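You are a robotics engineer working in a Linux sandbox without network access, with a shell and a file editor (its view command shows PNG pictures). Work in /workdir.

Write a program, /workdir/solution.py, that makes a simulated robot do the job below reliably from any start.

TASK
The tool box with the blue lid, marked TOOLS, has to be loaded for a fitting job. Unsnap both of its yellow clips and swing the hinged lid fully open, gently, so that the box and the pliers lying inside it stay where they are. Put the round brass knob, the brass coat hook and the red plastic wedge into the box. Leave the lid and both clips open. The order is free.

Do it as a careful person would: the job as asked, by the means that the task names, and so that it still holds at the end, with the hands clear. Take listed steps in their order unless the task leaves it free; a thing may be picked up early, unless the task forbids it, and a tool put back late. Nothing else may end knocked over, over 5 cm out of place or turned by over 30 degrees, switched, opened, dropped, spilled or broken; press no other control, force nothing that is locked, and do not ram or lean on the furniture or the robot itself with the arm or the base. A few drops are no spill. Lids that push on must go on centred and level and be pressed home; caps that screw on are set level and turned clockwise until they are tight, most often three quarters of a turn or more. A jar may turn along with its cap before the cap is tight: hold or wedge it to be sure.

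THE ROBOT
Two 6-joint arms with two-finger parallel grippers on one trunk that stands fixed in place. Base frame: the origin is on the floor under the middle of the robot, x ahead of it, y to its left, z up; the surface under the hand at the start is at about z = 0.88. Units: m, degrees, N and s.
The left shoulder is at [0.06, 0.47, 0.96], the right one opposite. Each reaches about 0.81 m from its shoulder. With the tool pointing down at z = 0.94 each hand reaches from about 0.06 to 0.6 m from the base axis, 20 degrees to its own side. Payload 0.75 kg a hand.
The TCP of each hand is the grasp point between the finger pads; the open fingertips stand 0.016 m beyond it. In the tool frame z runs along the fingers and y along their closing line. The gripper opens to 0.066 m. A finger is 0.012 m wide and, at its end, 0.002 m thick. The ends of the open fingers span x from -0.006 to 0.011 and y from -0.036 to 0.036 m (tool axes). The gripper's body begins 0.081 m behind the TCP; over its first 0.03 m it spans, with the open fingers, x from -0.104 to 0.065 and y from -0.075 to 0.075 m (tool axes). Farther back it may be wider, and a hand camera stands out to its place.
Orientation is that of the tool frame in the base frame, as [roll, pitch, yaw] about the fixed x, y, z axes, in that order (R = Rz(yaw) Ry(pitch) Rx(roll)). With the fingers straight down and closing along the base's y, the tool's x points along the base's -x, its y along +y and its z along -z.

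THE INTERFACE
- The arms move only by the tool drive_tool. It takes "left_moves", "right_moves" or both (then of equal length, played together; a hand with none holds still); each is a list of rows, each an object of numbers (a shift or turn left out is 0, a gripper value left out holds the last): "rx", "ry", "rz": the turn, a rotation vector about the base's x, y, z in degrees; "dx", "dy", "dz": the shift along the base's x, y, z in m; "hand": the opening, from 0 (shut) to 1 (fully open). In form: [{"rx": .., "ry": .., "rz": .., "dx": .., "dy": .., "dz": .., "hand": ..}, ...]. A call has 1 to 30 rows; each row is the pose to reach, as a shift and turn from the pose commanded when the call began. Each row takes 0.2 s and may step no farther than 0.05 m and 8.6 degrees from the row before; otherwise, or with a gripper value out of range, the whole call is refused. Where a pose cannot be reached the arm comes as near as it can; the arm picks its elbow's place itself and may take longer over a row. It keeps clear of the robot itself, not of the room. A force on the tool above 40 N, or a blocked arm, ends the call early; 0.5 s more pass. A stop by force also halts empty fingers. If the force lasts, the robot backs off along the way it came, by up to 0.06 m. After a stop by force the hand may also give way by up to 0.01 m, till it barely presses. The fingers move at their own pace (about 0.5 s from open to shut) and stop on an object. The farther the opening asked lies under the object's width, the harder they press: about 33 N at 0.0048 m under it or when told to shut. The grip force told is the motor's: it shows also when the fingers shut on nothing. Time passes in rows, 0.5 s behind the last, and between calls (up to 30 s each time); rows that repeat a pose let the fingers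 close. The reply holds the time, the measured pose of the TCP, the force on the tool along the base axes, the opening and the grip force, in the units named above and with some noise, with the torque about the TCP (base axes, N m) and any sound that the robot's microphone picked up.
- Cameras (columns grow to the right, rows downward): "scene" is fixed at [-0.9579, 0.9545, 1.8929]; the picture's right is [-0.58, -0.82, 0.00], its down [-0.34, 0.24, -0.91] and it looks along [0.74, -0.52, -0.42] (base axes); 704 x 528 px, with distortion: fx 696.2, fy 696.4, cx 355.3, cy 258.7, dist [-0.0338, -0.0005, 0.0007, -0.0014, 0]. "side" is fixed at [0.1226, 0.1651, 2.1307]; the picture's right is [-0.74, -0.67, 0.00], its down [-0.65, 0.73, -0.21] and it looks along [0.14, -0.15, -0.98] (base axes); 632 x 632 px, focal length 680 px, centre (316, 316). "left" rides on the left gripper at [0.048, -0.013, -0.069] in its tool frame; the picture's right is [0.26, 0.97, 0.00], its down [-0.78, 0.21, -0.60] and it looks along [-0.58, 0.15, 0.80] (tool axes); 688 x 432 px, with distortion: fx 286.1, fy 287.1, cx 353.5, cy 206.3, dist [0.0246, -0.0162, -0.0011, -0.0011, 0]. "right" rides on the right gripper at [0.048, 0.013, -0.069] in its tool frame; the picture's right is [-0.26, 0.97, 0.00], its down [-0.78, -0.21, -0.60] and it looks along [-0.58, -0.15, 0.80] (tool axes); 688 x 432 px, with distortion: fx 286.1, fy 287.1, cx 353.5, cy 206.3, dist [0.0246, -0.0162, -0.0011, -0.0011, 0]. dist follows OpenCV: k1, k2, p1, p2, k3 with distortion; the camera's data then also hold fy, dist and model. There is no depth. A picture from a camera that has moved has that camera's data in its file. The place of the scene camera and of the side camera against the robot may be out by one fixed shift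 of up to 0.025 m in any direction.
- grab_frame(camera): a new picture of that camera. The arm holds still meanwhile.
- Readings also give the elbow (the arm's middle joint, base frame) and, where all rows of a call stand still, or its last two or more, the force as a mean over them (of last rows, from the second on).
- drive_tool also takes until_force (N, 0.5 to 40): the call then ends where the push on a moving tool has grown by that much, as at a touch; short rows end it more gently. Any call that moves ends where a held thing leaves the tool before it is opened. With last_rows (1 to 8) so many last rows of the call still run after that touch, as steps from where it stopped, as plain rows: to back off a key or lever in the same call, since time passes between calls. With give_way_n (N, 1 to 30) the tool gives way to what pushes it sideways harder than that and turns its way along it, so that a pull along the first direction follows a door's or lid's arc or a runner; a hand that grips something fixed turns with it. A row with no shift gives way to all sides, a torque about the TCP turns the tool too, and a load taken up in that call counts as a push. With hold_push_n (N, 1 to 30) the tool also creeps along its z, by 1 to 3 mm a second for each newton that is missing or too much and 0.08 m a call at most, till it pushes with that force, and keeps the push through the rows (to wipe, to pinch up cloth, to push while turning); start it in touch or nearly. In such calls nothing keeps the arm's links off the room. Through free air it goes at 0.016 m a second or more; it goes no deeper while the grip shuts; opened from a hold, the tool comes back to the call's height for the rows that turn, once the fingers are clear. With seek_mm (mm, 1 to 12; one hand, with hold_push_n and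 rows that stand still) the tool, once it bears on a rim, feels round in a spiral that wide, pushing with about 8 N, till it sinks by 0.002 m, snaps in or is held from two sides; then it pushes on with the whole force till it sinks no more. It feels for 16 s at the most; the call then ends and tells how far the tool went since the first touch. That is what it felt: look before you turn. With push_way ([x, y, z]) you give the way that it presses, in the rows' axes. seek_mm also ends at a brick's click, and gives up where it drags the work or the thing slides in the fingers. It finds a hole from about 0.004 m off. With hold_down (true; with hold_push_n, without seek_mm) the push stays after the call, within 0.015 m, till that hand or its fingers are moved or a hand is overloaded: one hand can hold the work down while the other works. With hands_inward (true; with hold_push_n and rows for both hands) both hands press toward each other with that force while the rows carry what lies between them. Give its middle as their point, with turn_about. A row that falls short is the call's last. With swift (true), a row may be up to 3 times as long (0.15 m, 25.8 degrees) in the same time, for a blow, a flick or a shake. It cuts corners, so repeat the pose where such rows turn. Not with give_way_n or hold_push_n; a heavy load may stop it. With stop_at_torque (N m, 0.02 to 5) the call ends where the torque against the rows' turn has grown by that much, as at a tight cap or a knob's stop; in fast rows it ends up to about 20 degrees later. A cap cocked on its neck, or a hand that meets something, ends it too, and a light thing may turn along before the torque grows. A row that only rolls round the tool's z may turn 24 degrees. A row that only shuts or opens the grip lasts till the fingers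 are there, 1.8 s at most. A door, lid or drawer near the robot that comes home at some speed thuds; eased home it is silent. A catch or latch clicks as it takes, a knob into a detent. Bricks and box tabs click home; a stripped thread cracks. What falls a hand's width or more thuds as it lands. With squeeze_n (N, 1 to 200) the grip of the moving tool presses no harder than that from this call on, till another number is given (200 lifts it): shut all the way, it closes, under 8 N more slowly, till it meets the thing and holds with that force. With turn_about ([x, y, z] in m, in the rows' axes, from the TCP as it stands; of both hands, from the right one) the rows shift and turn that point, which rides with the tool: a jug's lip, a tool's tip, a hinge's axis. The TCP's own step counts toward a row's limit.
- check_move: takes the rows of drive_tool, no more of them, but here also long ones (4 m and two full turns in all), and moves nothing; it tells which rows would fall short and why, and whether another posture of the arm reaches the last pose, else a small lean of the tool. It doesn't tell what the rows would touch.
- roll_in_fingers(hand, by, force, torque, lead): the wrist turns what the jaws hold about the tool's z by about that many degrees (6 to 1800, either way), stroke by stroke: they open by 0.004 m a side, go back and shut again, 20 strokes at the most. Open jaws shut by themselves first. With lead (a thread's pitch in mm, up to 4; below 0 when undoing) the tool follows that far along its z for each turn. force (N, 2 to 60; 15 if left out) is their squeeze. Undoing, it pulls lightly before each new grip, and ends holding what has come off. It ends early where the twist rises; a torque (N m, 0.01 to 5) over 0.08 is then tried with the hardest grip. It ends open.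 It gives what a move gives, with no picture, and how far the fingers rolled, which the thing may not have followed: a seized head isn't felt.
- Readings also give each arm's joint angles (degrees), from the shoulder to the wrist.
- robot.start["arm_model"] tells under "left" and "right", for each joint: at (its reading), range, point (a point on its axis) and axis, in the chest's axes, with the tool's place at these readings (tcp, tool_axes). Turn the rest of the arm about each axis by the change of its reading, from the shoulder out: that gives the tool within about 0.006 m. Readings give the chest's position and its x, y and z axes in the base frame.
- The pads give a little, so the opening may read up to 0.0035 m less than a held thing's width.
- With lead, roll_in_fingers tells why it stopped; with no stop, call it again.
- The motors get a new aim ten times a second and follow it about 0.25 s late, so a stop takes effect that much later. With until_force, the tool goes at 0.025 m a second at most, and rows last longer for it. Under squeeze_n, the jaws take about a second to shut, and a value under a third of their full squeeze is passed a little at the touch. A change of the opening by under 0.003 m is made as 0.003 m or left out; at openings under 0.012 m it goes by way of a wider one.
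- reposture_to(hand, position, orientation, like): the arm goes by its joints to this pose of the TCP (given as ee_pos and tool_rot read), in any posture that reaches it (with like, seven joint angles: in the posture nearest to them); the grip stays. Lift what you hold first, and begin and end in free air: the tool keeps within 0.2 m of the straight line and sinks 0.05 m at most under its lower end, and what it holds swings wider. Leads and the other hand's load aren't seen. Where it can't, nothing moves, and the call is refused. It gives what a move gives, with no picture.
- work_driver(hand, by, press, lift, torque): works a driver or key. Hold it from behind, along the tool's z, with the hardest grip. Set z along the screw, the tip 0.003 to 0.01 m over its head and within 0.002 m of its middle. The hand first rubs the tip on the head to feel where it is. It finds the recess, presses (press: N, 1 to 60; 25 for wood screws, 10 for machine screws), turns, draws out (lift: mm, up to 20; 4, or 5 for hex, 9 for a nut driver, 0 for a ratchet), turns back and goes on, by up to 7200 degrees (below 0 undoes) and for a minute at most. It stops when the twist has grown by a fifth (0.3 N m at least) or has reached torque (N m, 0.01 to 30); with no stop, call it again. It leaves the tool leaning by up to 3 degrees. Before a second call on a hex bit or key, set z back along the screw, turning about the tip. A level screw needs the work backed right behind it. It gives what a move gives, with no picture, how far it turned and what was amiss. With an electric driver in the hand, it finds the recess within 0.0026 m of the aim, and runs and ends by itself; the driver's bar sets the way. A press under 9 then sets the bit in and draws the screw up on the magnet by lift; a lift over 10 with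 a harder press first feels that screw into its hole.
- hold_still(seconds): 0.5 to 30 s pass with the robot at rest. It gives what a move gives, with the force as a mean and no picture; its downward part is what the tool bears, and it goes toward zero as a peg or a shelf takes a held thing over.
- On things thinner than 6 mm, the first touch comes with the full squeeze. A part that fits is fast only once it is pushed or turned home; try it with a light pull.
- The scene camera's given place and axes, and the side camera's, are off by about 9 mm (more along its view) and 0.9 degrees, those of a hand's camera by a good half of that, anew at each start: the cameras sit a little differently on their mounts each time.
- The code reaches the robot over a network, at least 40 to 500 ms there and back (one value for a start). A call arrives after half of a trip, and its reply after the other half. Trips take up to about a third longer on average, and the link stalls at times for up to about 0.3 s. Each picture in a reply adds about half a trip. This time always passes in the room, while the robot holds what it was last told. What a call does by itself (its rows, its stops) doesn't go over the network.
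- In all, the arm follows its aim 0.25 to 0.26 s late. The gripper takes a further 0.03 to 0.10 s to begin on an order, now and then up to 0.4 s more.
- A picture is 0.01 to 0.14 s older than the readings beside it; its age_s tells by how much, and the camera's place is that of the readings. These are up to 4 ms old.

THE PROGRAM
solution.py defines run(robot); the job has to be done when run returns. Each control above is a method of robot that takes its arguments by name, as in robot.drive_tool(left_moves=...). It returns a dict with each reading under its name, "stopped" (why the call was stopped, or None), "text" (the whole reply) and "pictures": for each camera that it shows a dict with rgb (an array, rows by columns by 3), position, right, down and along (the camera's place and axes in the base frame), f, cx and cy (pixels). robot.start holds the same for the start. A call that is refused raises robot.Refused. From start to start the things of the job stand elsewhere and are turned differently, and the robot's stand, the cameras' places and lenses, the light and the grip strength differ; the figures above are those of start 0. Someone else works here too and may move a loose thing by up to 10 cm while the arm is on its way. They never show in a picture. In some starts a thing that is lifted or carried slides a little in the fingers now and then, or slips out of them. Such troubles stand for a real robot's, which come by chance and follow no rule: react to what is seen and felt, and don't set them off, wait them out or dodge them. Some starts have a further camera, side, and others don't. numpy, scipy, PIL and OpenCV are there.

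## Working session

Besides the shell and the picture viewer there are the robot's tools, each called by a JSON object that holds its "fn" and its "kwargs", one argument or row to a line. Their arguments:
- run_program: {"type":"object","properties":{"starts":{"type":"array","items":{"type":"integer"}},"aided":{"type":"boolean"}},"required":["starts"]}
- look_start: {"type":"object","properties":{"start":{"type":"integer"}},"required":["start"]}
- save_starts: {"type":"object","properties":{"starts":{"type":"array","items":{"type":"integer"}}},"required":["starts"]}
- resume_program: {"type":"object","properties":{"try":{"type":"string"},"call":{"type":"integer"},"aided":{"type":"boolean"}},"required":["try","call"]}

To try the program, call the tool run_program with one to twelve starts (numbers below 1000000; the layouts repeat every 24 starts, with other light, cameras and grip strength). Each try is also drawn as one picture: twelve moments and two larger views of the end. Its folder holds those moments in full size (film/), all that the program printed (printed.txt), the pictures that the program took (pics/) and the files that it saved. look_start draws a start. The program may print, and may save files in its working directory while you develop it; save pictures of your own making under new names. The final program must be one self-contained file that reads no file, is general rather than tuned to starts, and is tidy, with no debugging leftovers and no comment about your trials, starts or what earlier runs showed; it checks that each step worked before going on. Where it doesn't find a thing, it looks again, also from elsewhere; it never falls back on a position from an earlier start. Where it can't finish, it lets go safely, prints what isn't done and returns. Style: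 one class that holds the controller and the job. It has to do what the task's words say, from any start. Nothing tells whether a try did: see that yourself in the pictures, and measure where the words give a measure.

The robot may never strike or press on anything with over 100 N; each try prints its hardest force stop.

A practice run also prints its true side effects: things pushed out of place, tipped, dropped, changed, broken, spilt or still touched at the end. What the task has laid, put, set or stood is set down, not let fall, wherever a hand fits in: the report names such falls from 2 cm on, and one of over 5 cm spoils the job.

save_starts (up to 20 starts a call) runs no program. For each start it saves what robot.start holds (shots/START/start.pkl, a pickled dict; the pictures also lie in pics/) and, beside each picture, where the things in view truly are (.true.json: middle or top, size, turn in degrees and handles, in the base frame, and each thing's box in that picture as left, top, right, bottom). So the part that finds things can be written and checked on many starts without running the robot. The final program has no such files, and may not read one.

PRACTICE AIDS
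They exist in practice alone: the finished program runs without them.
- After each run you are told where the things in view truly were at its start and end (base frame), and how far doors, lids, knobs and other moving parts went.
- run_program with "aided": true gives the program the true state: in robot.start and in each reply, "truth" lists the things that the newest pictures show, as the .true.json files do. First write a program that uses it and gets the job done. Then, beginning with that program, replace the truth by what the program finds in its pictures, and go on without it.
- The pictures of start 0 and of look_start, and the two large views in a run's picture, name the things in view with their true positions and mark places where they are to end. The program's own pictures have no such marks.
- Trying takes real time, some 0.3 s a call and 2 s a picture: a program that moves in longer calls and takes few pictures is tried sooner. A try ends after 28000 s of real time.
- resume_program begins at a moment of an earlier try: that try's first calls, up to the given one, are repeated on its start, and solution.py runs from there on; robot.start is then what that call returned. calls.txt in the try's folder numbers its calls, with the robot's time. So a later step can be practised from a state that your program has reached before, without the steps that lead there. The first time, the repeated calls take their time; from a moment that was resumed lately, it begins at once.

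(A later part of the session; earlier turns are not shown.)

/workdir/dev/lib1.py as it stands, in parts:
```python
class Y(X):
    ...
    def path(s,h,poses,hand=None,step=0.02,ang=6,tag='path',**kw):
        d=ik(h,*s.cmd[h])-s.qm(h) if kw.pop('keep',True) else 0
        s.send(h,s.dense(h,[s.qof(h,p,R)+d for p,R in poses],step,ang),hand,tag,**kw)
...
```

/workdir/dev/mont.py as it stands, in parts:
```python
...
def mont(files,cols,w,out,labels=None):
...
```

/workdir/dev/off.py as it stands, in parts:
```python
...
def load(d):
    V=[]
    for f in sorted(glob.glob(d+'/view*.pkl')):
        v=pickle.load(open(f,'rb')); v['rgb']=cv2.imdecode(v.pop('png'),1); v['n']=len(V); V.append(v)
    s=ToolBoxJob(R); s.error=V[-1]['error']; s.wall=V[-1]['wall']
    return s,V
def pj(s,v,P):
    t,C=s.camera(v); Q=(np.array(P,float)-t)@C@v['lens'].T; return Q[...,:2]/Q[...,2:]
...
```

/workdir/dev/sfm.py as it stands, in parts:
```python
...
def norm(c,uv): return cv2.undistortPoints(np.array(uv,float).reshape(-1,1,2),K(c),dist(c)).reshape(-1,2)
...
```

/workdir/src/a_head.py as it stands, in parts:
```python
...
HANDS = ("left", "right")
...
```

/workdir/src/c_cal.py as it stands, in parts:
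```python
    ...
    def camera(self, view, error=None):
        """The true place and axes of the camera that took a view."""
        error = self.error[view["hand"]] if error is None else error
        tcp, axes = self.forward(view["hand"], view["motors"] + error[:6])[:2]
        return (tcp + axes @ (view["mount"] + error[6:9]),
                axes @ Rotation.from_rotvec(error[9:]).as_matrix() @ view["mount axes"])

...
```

```bash
cd /workdir && cat src/c_cal.py && cat dev/rec.py dev/exp1.py dev/off.py
```

```text
    # ---------------------------------------------------------------- cameras

    def view(self, hand, picture=None):
        """A picture of a hand camera, freed of distortion, with the camera's nominal place on the tool."""
        picture = picture or self.robot.grab_frame(camera=hand)["pictures"][hand]
        lens = np.array([[picture["f"], 0, picture["cx"]], [0, picture.get("fy", picture["f"]), picture["cy"]], Z])
        rgb = np.ascontiguousarray(picture["rgb"], np.uint8)
        maps = cv2.initUndistortRectifyMap(lens, np.array(picture.get("dist", [0.0] * 5)), None, lens,
                                           rgb.shape[1::-1], cv2.CV_32FC1)
        motors = self.motors(hand)
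        tcp, axes = self.forward(hand, motors)[:2]
        return {"hand": hand, "motors": motors, "lens": lens, "opening": self.width(hand),
                "rgb": cv2.remap(rgb, *maps, cv2.INTER_CUBIC, borderMode=cv2.BORDER_REPLICATE),
                "mount": (picture["position"] - tcp) @ axes,
                "mount axes": axes.T @ frame(np.array(picture["along"]), np.array(picture["right"]))}

    def camera(self, view, error=None):
        """The true place and axes of the camera that took a view."""
        error = self.error[view["hand"]] if error is None else error
        tcp, axes = self.forward(view["hand"], view["motors"] + error[:6])[:2]
        return (tcp + axes @ (view["mount"] + error[6:9]),
                axes @ Rotation.from_rotvec(error[9:]).as_matrix() @ view["mount axes"])

    @staticmethod
    def matches(views):
        """Features that two views share: the views' numbers and the two rays in camera axes."""
        sift, features, shared = cv2.SIFT_create(900, contrastThreshold=0.02), [], []
        for view in views:
            grey = cv2.cvtColor(view["rgb"], cv2.COLOR_RGB2GRAY)
            bright = cv2.medianBlur(grey, 9) > 0.35 * np.percentile(grey, 95)
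            points, looks = sift.detectAndCompute(grey, cv2.erode(bright.astype(np.uint8), np.ones((7, 7))))
            if len(points) > 20:
                pixels = np.array([(*point.pt, 1) for point in points]) - [0.25, 0.25, 0]
                features.append((unit(pixels @ np.linalg.inv(view["lens"]).T), np.sqrt(looks / looks.sum(1)[:, None])))
            else:
                features.append(None)
        for i, j in itertools.combinations([k for k, found in enumerate(features) if found], 2):
            unlike = 1 - features[i][1] @ features[j][1].T
            best, two = unlike.argmin(1), np.partition(unlike, 1, axis=1)[:, :2]
            good = (unlike.argmin(0)[best] == np.arange(len(best))) & (two[:, 0] < 0.6 * two[:, 1])
            shared.append(np.c_[np.tile([i, j], (good.sum(), 1)), features[i][0][good], features[j][0][best[good]]])
        shared = np.vstack(shared)
        return shared[:, :2].astype(int).T, shared[:, 2:].reshape(-1, 2, 3).transpose(1, 0, 2)

    def calibrate(self, views):
        """Finds each arm's errors, such that the rays of shared features meet, and the drawer fronts."""
        pairs, rays = self.matches(views)
        spread = np.tile(ERROR_SPREAD, 2)

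        def meet(scaled):
            errors = dict(zip(HANDS, (scaled * spread).reshape(2, 12)))
            places, axes = map(np.array, zip(*(self.camera(view, errors[view["hand"]]) for view in views)))
            (a, b), base = apply(axes[pairs], rays), places[pairs[1]] - places[pairs[0]]
            normal = np.cross(a, b)
            miss = (normal * base).sum(1) / np.sqrt((np.cross(a, base) ** 2 + np.cross(b, base) ** 2).sum(1) + 1e-9)
            depths = [(np.cross(base, ray) * normal).sum(1) / ((normal ** 2).sum(1) + 1e-9) for ray in (b, a)]
            return miss, np.array(depths), places[pairs[0]] + depths[0][:, None] * a

        scaled = np.zeros(24)
        for tolerance in np.geomspace(3 * DEG, 0.07 * DEG, 22):
            miss, depths, points = meet(scaled)
            near = (depths.min(0) > 0.1) & (depths.max(0) < 1.0) & (points[:, 2] > BENCH - 0.1)
            weight = near / (tolerance * (1 + (miss / (2 * tolerance)) ** 2)) * 0.4
            slope = np.array([meet(scaled + 1e-4 * e)[0] - miss for e in np.eye(24)]).T / 1e-4 * weight[:, None]
            information = slope.T @ slope + np.eye(24)
            scaled -= np.linalg.solve(information, slope.T @ (miss * weight) + scaled)
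        self.error = dict(zip(HANDS, (scaled * spread).reshape(2, 12)))
        good = near & (abs(miss) < 3 * tolerance)
        upright = points[good & (points[:, 2] > BENCH + 0.02), 0]
        self.report = (good.sum(), near.sum(), np.sqrt(np.diag(np.linalg.inv(information))).round(2))
        self.wall = np.median(upright) - 0.024
        return good.sum() > 400

    def survey(self):
        """Looks round with both hands, which also calibrates them."""
        views = [self.view(hand, self.state["pictures"][hand]) for hand in HANDS]
        for posture in SURVEY:
            if not self.drive({hand: [posture * MIRROR[hand]] for hand in HANDS}, FULL_OPENING):
                raise RuntimeError("the arms were stopped while looking round")
            views += [self.view(hand) for hand in HANDS]
        self.drive({hand: [REST] for hand in HANDS})
        if not self.calibrate(views):
            raise RuntimeError("the cameras could not be calibrated")
        return views

    def look(self, hand, target, way, distance, spread=20 * DEG):
        """Takes a view of a point, from about that far along about that way; None if the arm can't."""
        blocks = self.room_blocks() + self.box_blocks()
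        ways = unit(unit(way) + self.random.normal(0, spread * 0.7, (700, 3)))
        axes = frame(ways, self.random.normal(size=(700, 3)))
        tcps = target - axes @ [-0.15 * distance, 0, distance]
        postures = self.inverse(hand, tcps, axes)
        usable = self.slack(postures) > 4 * DEG
        postures, ways, eyes = postures[usable], ways[usable], (tcps + axes @ [0.048, 0, -0.069])[usable]
        sight = eyes[:, None] + (target - eyes)[:, None] * np.linspace(0, 0.88, 24)[:, None]
        usable = (self.clearance(hand, postures, blocks) > 0.03) & (distance_to(self.box_blocks(), sight).min(1) > 0.008)
        if not usable.any():
            return None
        cost = np.arccos(ways @ unit(way)) / spread + 0.4 * np.linalg.norm(postures - self.posture(hand), axis=1)
        self.travel(hand, postures[usable][cost[usable].argmin()])
        return self.view(hand)


import pickle
np.set_printoptions(precision=4, suppress=True, linewidth=170)
class Dev(ToolBoxJob):
    def __init__(s,robot):
        ToolBoxJob.__init__(s,robot); s.moves=[]; s.nv=0; s.tag=''; s.truth={}; s.note(robot.start); s.truth0=dict(s.truth)
        g=robot.grab_frame
    def note(s,r):
        for t in r.get('truth',[]): s.truth[t['name']]=t
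    def view(s,hand,picture=None):
        seen=[]
        if picture is None:
            r=s.robot.grab_frame(camera=hand); s.note(r); picture=r['pictures'][hand]; seen=[t['name'] for t in r.get('truth',[])]
        v=ToolBoxJob.view(s,hand,picture)
        d={k:x for k,x in v.items() if k in('hand','motors','lens','opening','mount','mount axes')}
        d.update(png=cv2.imencode('.png',v['rgb'])[1],tag=s.tag,truth={k:t for k,t in s.truth.items() if 'drawer' not in k},seen=seen,error=s.error,wall=s.wall,box=s.box,lid=s.lid,clips=dict(s.clips),time=s.state['time_s'],cups=s.cups)
        pickle.dump(d,open(f'view{s.nv:03d}.pkl','wb')); v['n']=s.nv; s.nv+=1
        return v
    def drive(s,paths,opening=None,step=0.035,**o):
        b={h:(s.aim[h],s.motors(h),s.target[h]) for h in paths}
        ok=ToolBoxJob.drive(s,paths,opening,step,**o)
        for h in paths: s.moves.append(dict(hand=h,tag=s.tag,aim0=b[h][0],t0=b[h][2],lean=s.lean[h],post=s.posture(h),trim=s.trim[h],q0=b[h][1],path=np.array(paths[h]),aim=s.aim[h],q=s.motors(h),F=s.state[h+'_force'],T=s.state[h+'_torque'],w=s.width(h),ok=ok))
        pickle.dump(s.moves,open('moves.pkl','wb'))
        extra=[x for x in s.state['text'].split('\n') if x and not x.startswith(('left','right','chest','time'))]
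        if extra or not ok: print('  !',s.tag,s.state['time_s'],s.state['stopped'],extra)
        return ok
    def say(s,h,*a):
        print(s.tag,h[0],'t',s.state['time_s'],'p',s.pose(h)[0],'F',s.state[h+'_force'],'w',s.width(h),*a)
    def tb(s):
        T=s.truth; return [T['tool box']['centre'][:2],T['tool box']['yaw']]+[T['tool box '+n]['now'] for n in('left latch','right latch','lid')]
    def outline(s,name):
        t=s.truth[name]; h=np.array(t['size'])/2
        return block(-h,h,np.array(t['centre']),turn(2,t['yaw']*DEG))
    def sync(s):
        t=s.truth['tool box']; s.box=np.array([*t['centre'][:2],(t['yaw']+90)*DEG])
def run(robot):
    s=Dev(robot); s.tag='survey'; V=s.survey()
    print('cal',s.report[:2],'wall',s.wall); print(s.report[2])
    for h in HANDS: e=s.error[h]; print(h,(e[:6]/DEG).round(2),(e[6:9]*1000).round(1),(e[9:]/DEG).round(2))
    s.sync(); s.cups=[s.truth[n]['centre'][:2] for n in('parts cup','screw cup') if n in s.truth]; s.found={n:1 for n in('coat hook','cabinet knob','levelling wedge')}
    for n,h in(('coat hook','left'),('cabinet knob','right'),('levelling wedge','right')):
        s.tag=n
        for way,d in (([0,0,-1],0.08),([1,0,-1],0.08),([0,-1 if h=='left' else 1,-1],0.1)):
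            v=s.look(h,np.array(s.truth[n]['centre']),np.array(way,float),d); s.say(h,v is not None)
    for h,side in(('left',1),('right',-1)):
        s.tag='clip'; o,A=s.box_frame()
        s.look(h,o+A@[-0.11,side*0.08,0.15],A@[1,0,-1],0.15); s.sync(); o,A=s.box_frame()
        tcp=o+A@[FIN_FRONT+0.001,side*0.12,0.12]; opts=[]
        for up in(1,-1):
            R=turn(2,s.box[2])@turn(0,-side*np.linspace(0,100,11)*DEG)@frame(X,up*Z)
            q=s.inverse(h,tcp,R); q0=s.inverse(h,tcp-0.045*A[:,0],R[[0,-1]]); Q=np.vstack([q0[:1],q,q0[1:]])
            opts.append((s.slack(Q).min()/DEG if abs(np.diff(Q,axis=0)).max()<1 else -99,s.clearance(h,Q,s.room_blocks()+s.box_blocks(clips=False),0.03).min(),up,R,Q))
        print([x[:3] for x in opts],(opts[0][4][[0,-1]]/DEG).round()); _,_,up,R,Q=max(opts,key=lambda x:x[0])
        s.grip(h,0.035); s.travel(h,Q[0]); s.settle(h,tcp-0.045*A[:,0],R[0]); s.view(h)
        s.slide(h,tcp-0.012*A[:,0],R[0]); s.say(h); s.settle(h,tcp-0.012*A[:,0],R[0]); s.slide(h,tcp,R[0]); s.say(h,tcp)
        s.grip(h,0); s.say(h); lead=s.trim[h]
        s.drive({h:list(Q[2:6]+lead)}); s.say(h,s.state[h+'_torque']); s.drive({h:list(Q[6:-1]+lead)}); s.say(h,s.state[h+'_torque'])
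        s.grip(h,0.035); s.slide(h,tcp-0.06*A[:,0],R[-1]); s.grip(h,1); s.view(h); s.clips[side]=CLIP_OPEN; s.say(h,s.tb())
        s.travel(h,REST)
    s.tag='lid'; h='left' if s.box[1]>0 else 'right'; side=1 if h=='left' else -1; o,A=s.box_frame()
    s.look(h,o+A@[-0.11,0,0.15],A@[1,0,-1],0.15); s.sync(); o,A=s.box_frame()
    W=0.03
    def at(a,yaw,up,r=None,d=None):
        H,L=s.lid_frame(a); R=turn(2,s.box[2]+yaw)@frame(X,up*Y)
        r=r or 0.2165+0.006*np.clip((a/DEG-55)/20,0,1); d=min(TAB_STEP,W*np.cos(a)) if d is None else d
        return H+L@[-r,0,d]-TIP*R[:,2]-(W/2+0.001)*Z,R
    opts=[]
    for yaw in (0,10,20,30,40):
        for up in(1,-1):
            P=[at(a*DEG,-side*yaw*DEG,up) for a in range(0,101,10)]; P=[(P[0][0]-0.05*A[:,0]-0.02*Z,P[0][1])]+P
            Q=np.array([s.inverse(h,*p) for p in P]); sl=s.slack(Q).min()/DEG if abs(np.diff(Q,axis=0)).max()<1 else -99
            c=s.clearance(h,Q,s.room_blocks()+s.box_blocks(lid=False),W).min(); opts.append((min(sl,20)-0.3*yaw+min(c,0.01)*3000,round(sl),round(float(c),3),yaw,up))
    print([x[1:] for x in opts]); _,_,_,yaw,up=max(opts); yaw*=-side*DEG; print('yaw',yaw/DEG,up)
    def polar():
        p,R=s.pose(h); H,L=s.lid_frame(0); d=(p+TIP*R[:,2]+(W/2+0.001)*Z-H)@L; r=np.hypot(d[0],d[2]); a=np.arctan2(d[2],-d[0]); return a-min(TAB_STEP,W*np.cos(a))/r,r
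    s.grip(h,W); p,R=at(0,yaw,up,d=-0.005); s.travel(h,s.inverse(h,p-0.045*A[:,0],R)); s.settle(h,p-0.045*A[:,0],R); s.slide(h,p,R); s.settle(h,p,R); s.say(h,polar())
    top=min(100,90+np.arcsin(np.clip((s.wall-s.lid_frame(0)[0][0]-0.016)/0.229,-1,1))/DEG); s.trim[h]*=0
    for a in (5,12,20,30,40,50,60,70,80,top-10,top-4,top):
        s.slide(h,*at(a*DEG,yaw,up)); b,r=polar()
        r_=s.robot.grab_frame(camera='scene') if a in(40,70,top) else None
        if r_: s.note(r_)
        s.say(h,a,round(b/DEG,1),round(r,4),s.tb() if r_ else '')
    p,R=s.pose(h); s.slide(h,p-0.06*A[:,0]+0.005*Z,R); s.lid=top*DEG; s.grip(h,1); s.view(h); s.say(h,s.tb())
    s.tag='inside'
    for hh,sd in((h,side),('left' if h=='right' else 'right',-side)):
        s.look(hh,o+[0,0,0.01],np.array([0.1,-sd*0.2,-1]),0.22); s.look(hh,o+A@[-0.0,0,0.15],A@[1,-sd*0.5,-0.7],0.22); s.travel(hh,REST)
    print(s.tb(),[(k,t['centre'],t['size'],t['yaw']) for k,t in s.truth.items() if 'plier' in k])
import sys,pickle,glob,importlib.util,numpy as np,cv2
sys.path.insert(0,'/workdir/dev'); from mont import mont
np.set_printoptions(precision=4,suppress=True,linewidth=170)
src=''.join(open(f).read() for f in sorted(glob.glob('/workdir/src/*.py'))); exec(compile(src,'core','exec'))
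class R: start=pickle.load(open('/workdir/shots/0/start.pkl','rb'))
def load(d):
    V=[]
    for f in sorted(glob.glob(d+'/view*.pkl')):
        v=pickle.load(open(f,'rb')); v['rgb']=cv2.imdecode(v.pop('png'),1); v['n']=len(V); V.append(v)
    s=ToolBoxJob(R); s.error=V[-1]['error']; s.wall=V[-1]['wall']
    return s,V
def pj(s,v,P):
    t,C=s.camera(v); Q=(np.array(P,float)-t)@C@v['lens'].T; return Q[...,:2]/Q[...,2:]
def rect(s,v,o,u,w,n,m):
    P=o+np.arange(n)[None,:,None]*u+np.arange(m)[:,None,None]*w
    return cv2.remap(v['rgb'],pj(s,v,P).astype('f'),None,cv2.INTER_CUBIC)
```

```bash
cd /workdir && cat dev/mont.py dev/t1.py dev/t2.py; OMP_NUM_THREADS=1 timeout 100 python3 - <<'E'
import sys; sys.path.insert(0,'dev')
from off import *
s,V=load('runs/011_start34')
print([(v['n'],v['hand'][0],v['tag']) for v in V])
for k,t in V[-1]['truth'].items(): print(k,t)
E
```

```text
import sys,cv2,numpy as np
def mont(files,cols,w,out,labels=None):
    ims=[]
    for i,f in enumerate(files):
        im=cv2.imread(f) if isinstance(f,str) else f
        h=int(round(im.shape[0]*w/im.shape[1]))
        im=cv2.resize(im,(w,h),interpolation=cv2.INTER_AREA if w<im.shape[1] else cv2.INTER_CUBIC)
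        lab=labels[i] if labels else (f[-28:] if isinstance(f,str) else str(i))
        cv2.putText(im,str(lab),(3,14),0,0.45,(0,255,0),1)
        ims.append(im)
    H=max(i.shape[0] for i in ims)
    ims=[np.pad(i,((0,H-i.shape[0]),(0,0),(0,0))) for i in ims]
    while len(ims)%cols: ims.append(np.zeros_like(ims[0]))
    cv2.imwrite(out,np.vstack([np.hstack(ims[i:i+cols]) for i in range(0,len(ims),cols)]))
if __name__=='__main__':
    mont(sys.argv[4:],int(sys.argv[2]),int(sys.argv[3]),sys.argv[1])
from off import *
s,V=load('runs/009_start4'); ims=[]
for n,z in(('coat hook',0.889),('cabinet knob',0.904),('levelling wedge',0.88)):
    for v in V:
        if v['tag']==n:
            t=v['truth'][n]; A=turn(2,t['yaw']*DEG); c=np.r_[t['centre'][:2],z]; r=0.0003
            im=np.ascontiguousarray(rect(s,v,c+A@[-200*r,150*r,0],A[:,0]*r,-A[:,1]*r,400,300)[...,::-1])
            for k in range(-60,61,10):
                for j in range(-40,41,10): cv2.circle(im,(round(200+k/0.3),round(150-j/0.3)),1+(k==0 and j==0),(0,255,0),-1)
            ims.append(im); print(n,((s.camera(v)[0]-c)@A).round(3))
mont(ims,3,400,'dev/m1.png',['']*9)
from off import *
ims=[];lab=[]
for d in sys.argv[2:]:
    s,V=load(d)
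    for v in V:
        if v['tag']==sys.argv[1]: ims.append(v['rgb'][...,::-1].copy()); lab.append(str(v['n']))
mont(ims,3,480,'dev/m1.png',lab)
[(0, 'l', 'survey'), (1, 'r', 'survey'), (2, 'l', 'survey'), (3, 'r', 'survey'), (4, 'l', 'survey'), (5, 'r', 'survey'), (6, 'l', 'survey'), (7, 'r', 'survey'), (8, 'l', 'survey'), (9, 'r', 'survey'), (10, 'l', 'survey'), (11, 'r', 'survey'), (12, 'l', 'survey'), (13, 'r', 'survey'), (14, 'l', 'survey'), (15, 'r', 'survey'), (16, 'l', 'survey'), (17, 'r', 'survey'), (18, 'l', 'survey'), (19, 'r', 'survey'), (20, 'l', 'coat hook'), (21, 'l', 'coat hook'), (22, 'l', 'coat hook'), (23, 'r', 'cabinet knob'), (24, 'r', 'cabinet knob'), (25, 'r', 'cabinet knob'), (26, 'r', 'levelling wedge'), (27, 'r', 'levelling wedge'), (28, 'r', 'levelling wedge'), (29, 'l', 'clip'), (30, 'l', 'clip'), (31, 'r', 'clip'), (32, 'r', 'clip'), (33, 'r', 'clip'), (34, 'r', 'lid'), (35, 'r', 'lid'), (36, 'r', 'inside'), (37, 'r', 'inside'), (38, 'l', 'inside')]
tool box left latch {'name': 'tool box left latch', 'centre': [0.387, -0.073, 1.0], 'handles': [[0.376, -0.079, 1.0]], 'moves': 'turns', 'axis': [-1.0, 0.0, 0.0], 'pivot': [0.406, -0.079, 1.0], 'now': 90.0, 'shut_open': [0.0, 90.0]}
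tool box right latch {'name': 'tool box right latch', 'centre': [0.387, -0.325, 1.0], 'handles': [[0.376, -0.319, 1.0]], 'moves': 'turns', 'axis': [1.0, 0.0, 0.0], 'pivot': [0.406, -0.319, 1.0], 'now': 90.0, 'shut_open': [0.0, 90.0]}
tool box lid {'name': 'tool box lid', 'centre': [0.617, -0.199, 1.146], 'handles': [[0.619, -0.199, 1.259]], 'moves': 'turns', 'axis': [0.0, 1.0, 0.0], 'pivot': [0.61, -0.199, 1.04], 'now': 89.4, 'shut_open': [0.0, 100.0]}
cabinet knob {'name': 'cabinet knob', 'centre': [0.441, -0.534, 0.892], 'size': [0.03, 0.03, 0.024], 'yaw': -91.0, 'tilt': 0, 'foot_top_z': [0.88, 0.904]}
tool box {'name': 'tool box', 'centre': [0.506, -0.199, 0.96], 'size': [0.49, 0.2, 0.16], 'yaw': -90.0, 'tilt': 0, 'foot_top_z': [0.88, 1.04], 'handles': [[0.505, 0.036, 0.992], [0.506, -0.434, 0.992]]}
coat hook {'name': 'coat hook', 'centre': [0.351, 0.111, 0.887], 'size': [0.064, 0.053, 0.018], 'yaw': 25.0, 'tilt': 0, 'foot_top_z': [0.878, 0.896]}
levelling wedge {'name': 'levelling wedge', 'centre': [0.592, -0.609, 0.887], 'size': [0.09, 0.042, 0.015], 'yaw': 78.0, 'tilt': 0, 'foot_top_z': [0.88, 0.895]}
screw cup {'name': 'screw cup', 'centre': [0.465, 0.36, 0.92], 'size': [0.1, 0.098, 0.08], 'yaw': -90.0, 'tilt': 0, 'foot_top_z': [0.88, 0.96]}
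tiny bed bolt {'name': 'tiny bed bolt', 'centre': [0.667, -0.353, 1.092], 'size': [0.033, 0.01, 0.011], 'yaw': 86.0, 'tilt': 0, 'foot_top_z': [1.087, 1.098]}
parts cup {'name': 'parts cup', 'centre': [0.42, -0.76, 0.92], 'size': [0.1, 0.098, 0.08], 'yaw': -90.0, 'tilt': 0, 'foot_top_z': [0.88, 0.96]}
large loose tenon {'name': 'large loose tenon', 'centre': [0.685, 0.104, 1.026], 'size': [0.056, 0.022, 0.01], 'yaw': 180.0, 'tilt': 0, 'foot_top_z': [1.021, 1.031]}
medium loose tenon {'name': 'medium loose tenon', 'centre': [0.686, 0.202, 1.025], 'size': [0.05, 0.022, 0.008], 'yaw': -7.0, 'tilt': 0, 'foot_top_z': [1.021, 1.029]}
large inch fender washer {'name': 'large inch fender washer', 'centre': [0.686, 0.085, 1.388], 'size': [0.038, 0.033, 0.002], 'yaw': -94.0, 'tilt': 0, 'foot_top_z': [1.387, 1.389]}
large cabinet knob {'name': 'large cabinet knob', 'centre': [0.721, -0.561, 0.901], 'size': [0.03, 0.03, 0.024], 'yaw': 87.0, 'tilt': 0, 'foot_top_z': [0.889, 0.913]}
tiny square driver bit {'name': 'tiny square driver bit', 'centre': [0.749, -0.648, 0.958], 'size': [0.041, 0.006, 0.006], 'yaw': -4.0, 'tilt': 0, 'foot_top_z': [0.955, 0.961]}
large router cutter {'name': 'large router cutter', 'centre': [0.715, -0.746, 0.895], 'size': [0.06, 0.012, 0.013], 'yaw': 1.0, 'tilt': 0, 'foot_top_z': [0.889, 0.902]}
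pliers {'name': 'pliers', 'centre': [0.498, -0.2, 0.893], 'size': [0.173, 0.04, 0.016], 'yaw': -90.0, 'tilt': 1, 'foot_top_z': [0.883, 0.902], 'handles': [[0.506, -0.16, 0.892]]}
```

```bash
cd /workdir && OMP_NUM_THREADS=1 timeout 100 python3 - <<'E'
import sys; sys.path.insert(0,'dev')
from off import *
s,V=load('runs/011_start34')
mont([v['rgb'][...,::-1].copy() for v in V[:20]],4,440,'dev/m1.png',[str(i) for i in range(20)])
mont([v['rgb'][...,::-1].copy() for v in V[20:]],4,440,'dev/m2.png',[str(i) for i in range(20,40)])
E
```

```text
(no output)
```

View /workdir/dev/m1.png

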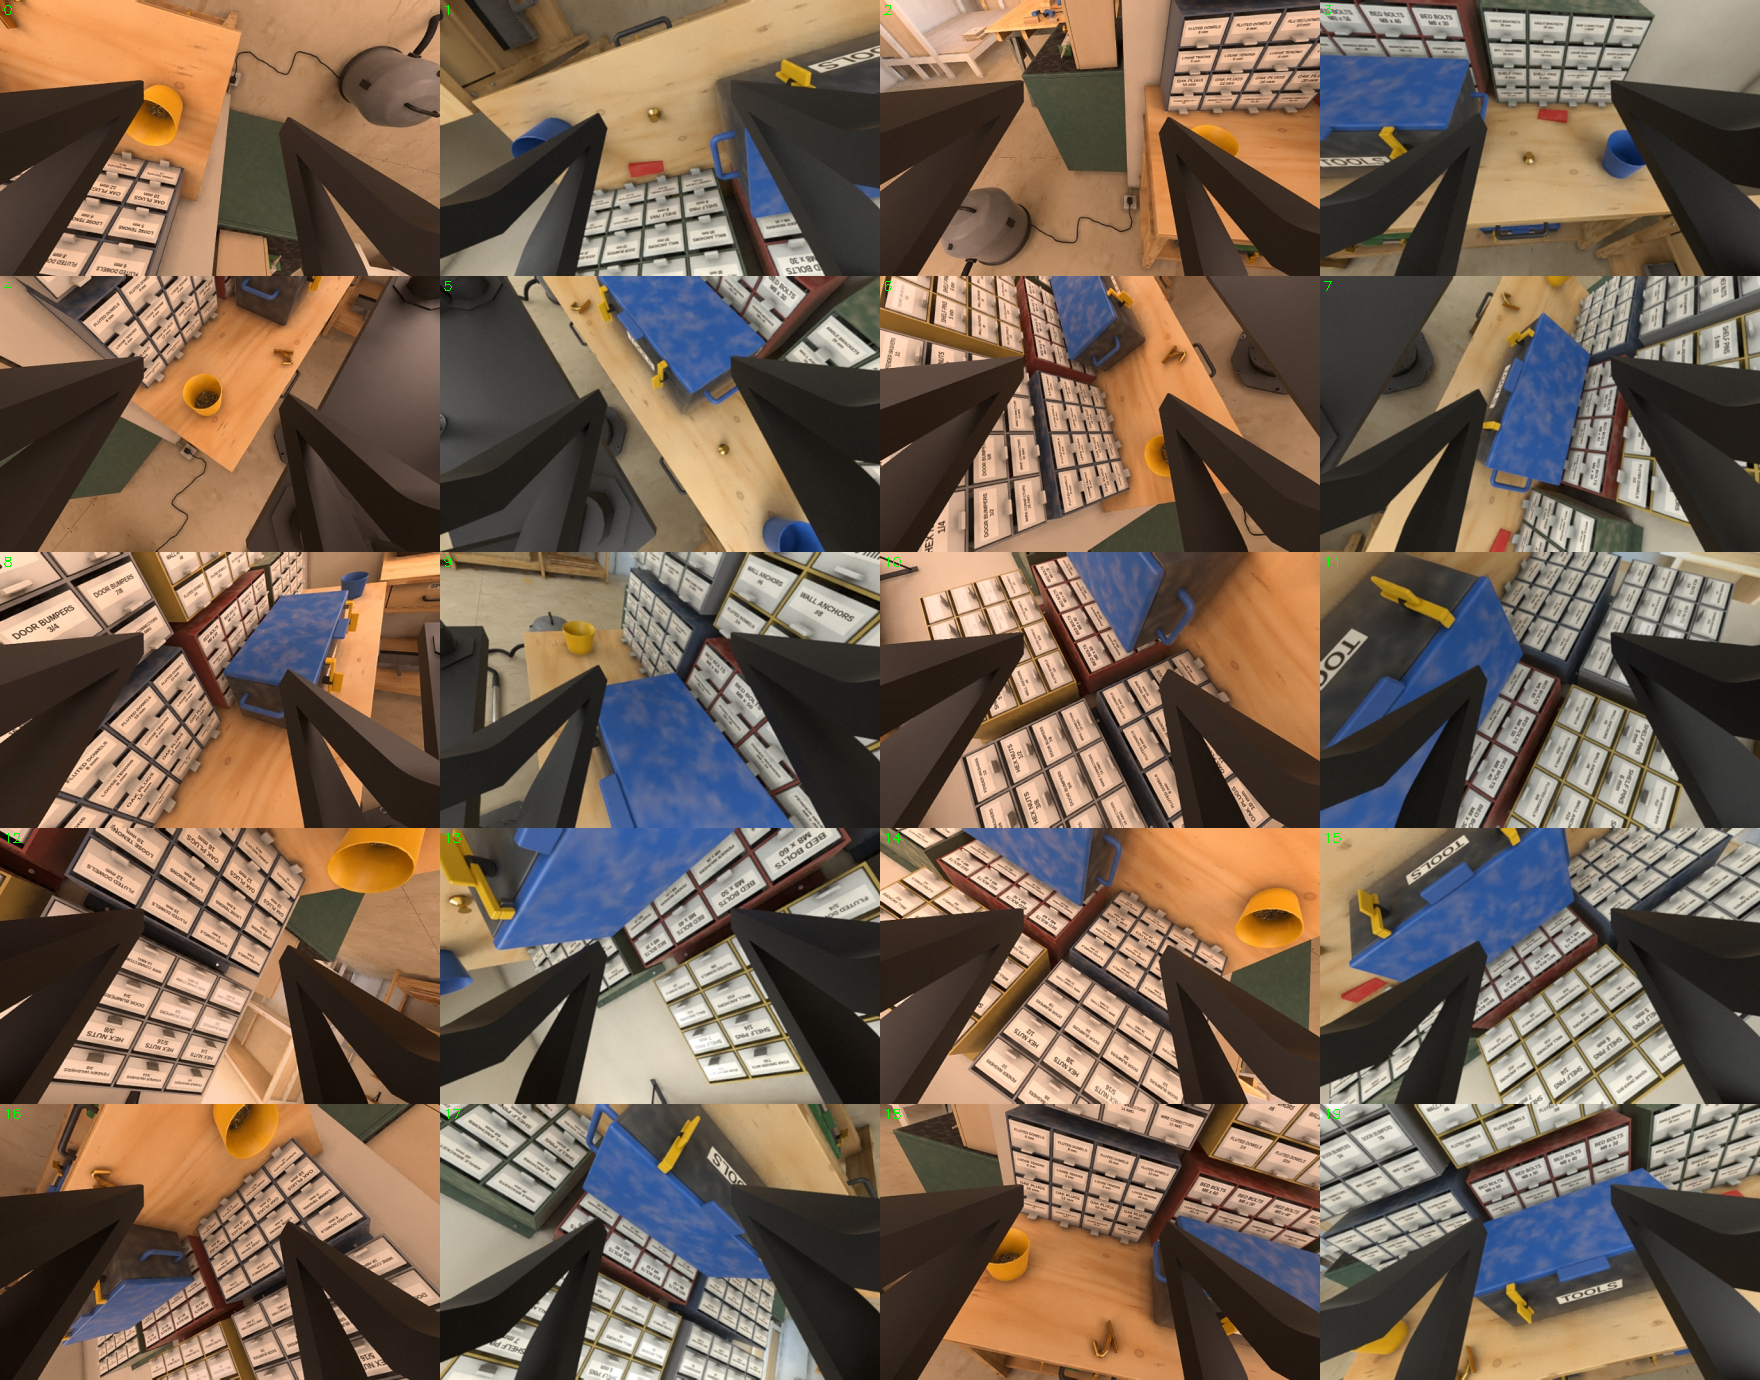

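View /workdir/dev/m2.png

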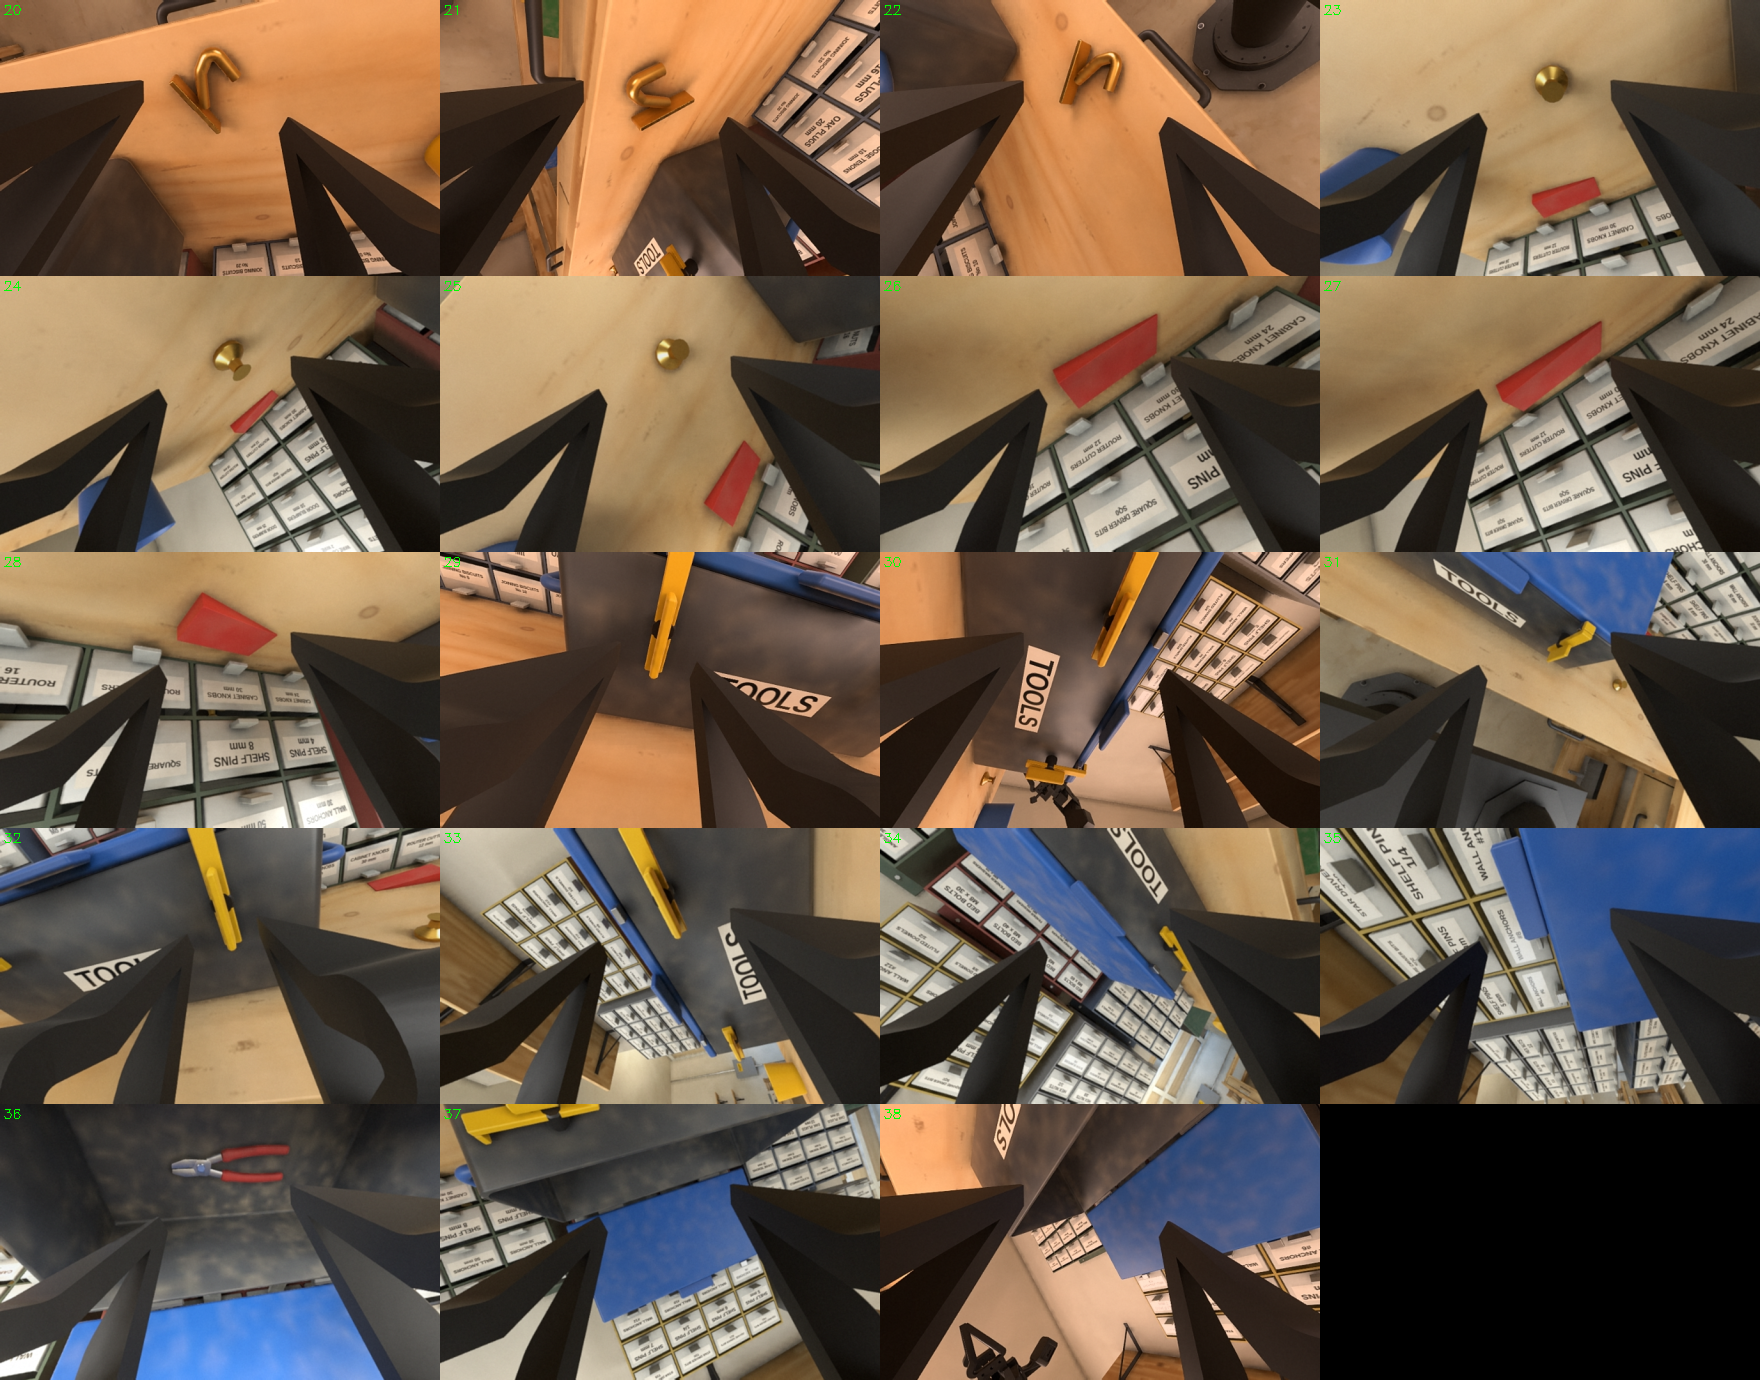

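```bash
cd /workdir && OMP_NUM_THREADS=1 timeout 100 python3 - <<'E'
import sys; sys.path.insert(0,'dev')
from off import *
ims=[];lab=[]
for k in range(24):
    st=pickle.load(open(f'shots/{k}/start.pkl','rb'))
    for h in HANDS:
        ims.append(st['pictures'][h]['rgb'][...,::-1].copy()); lab.append(f'{k}{h[0]}')
mont(ims,6,300,'dev/m1.png',lab)
E
```

```text
(no output)
```

View /workdir/dev/m1.png

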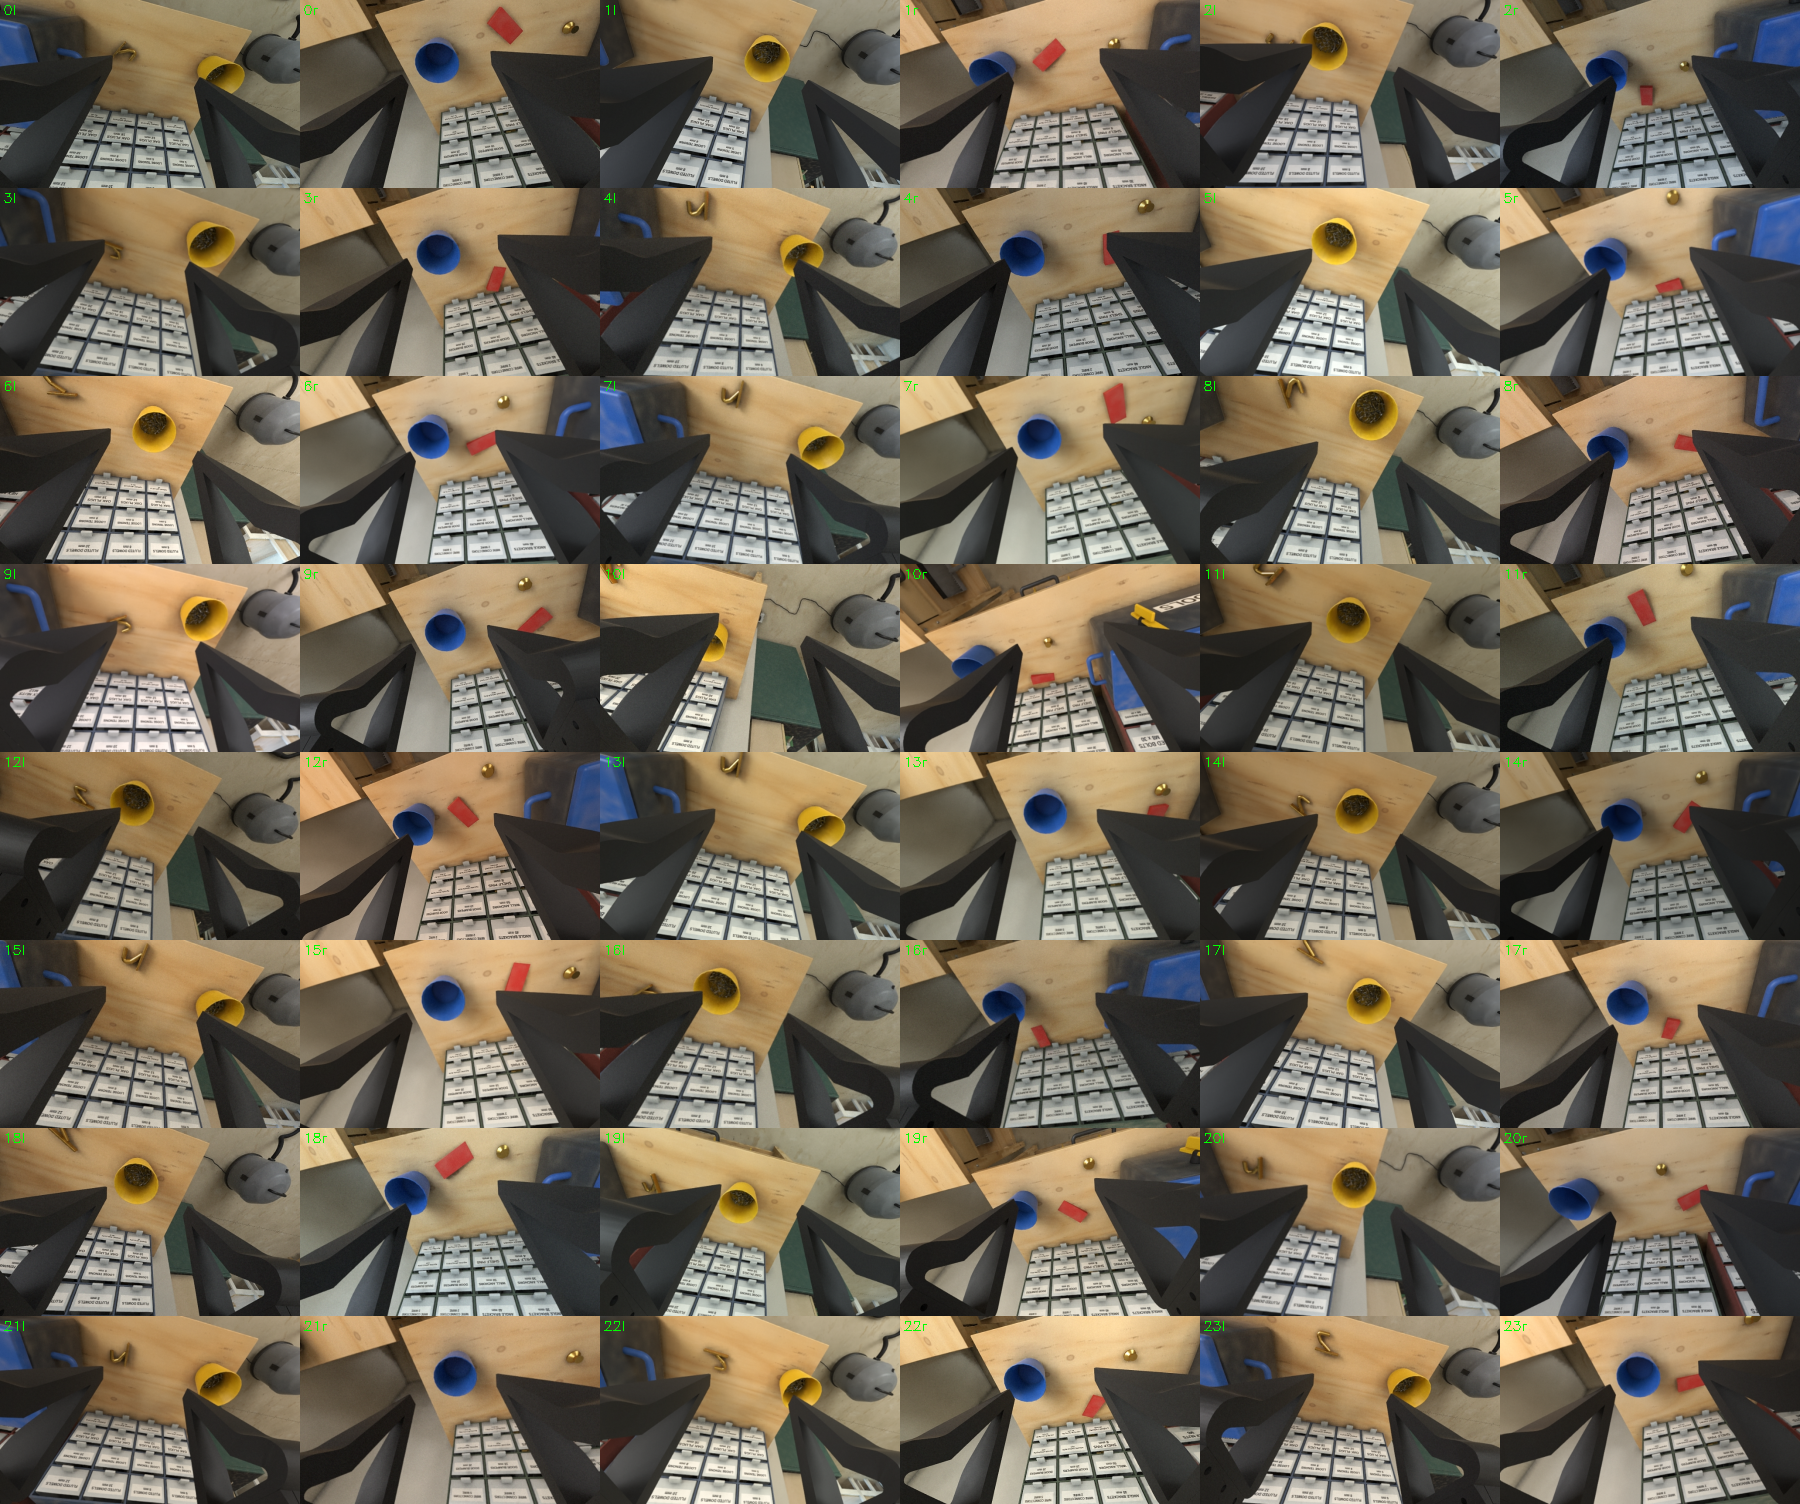

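```bash
cd /workdir && cat > dev/t4.py <<'E'
from off import *
DS=['runs/009_start4','runs/010_start8','runs/010_start10','runs/011_start20','runs/011_start34','runs/011_start37']
name=sys.argv[1]; ims=[]
for d in DS:
    s,V=load(d)
    for v in V:
        if v['tag']==name:
            t=v['truth'][name]; c=np.array(t['centre']); u=pj(s,v,c); dist=np.linalg.norm(s.camera(v)[0]-c); r=float(sys.argv[2])/dist*v['lens'][0,0]
            M=np.array([[r/150,0,u[0]-r],[0,r/150,u[1]-r]]); im=cv2.warpAffine(v['rgb'],M,(300,300),flags=cv2.INTER_CUBIC|cv2.WARP_INVERSE_MAP)
            ims.append(im[...,::-1].copy())
mont(ims,6,300,'dev/m1.png',['']*len(ims))
E
OMP_NUM_THREADS=1 timeout 100 python3 dev/t4.py 'cabinet knob' 0.03 && cp dev/m1.png dev/m2.png && OMP_NUM_THREADS=1 timeout 100 python3 dev/t4.py 'coat hook' 0.05
```

```text
(no output)
```

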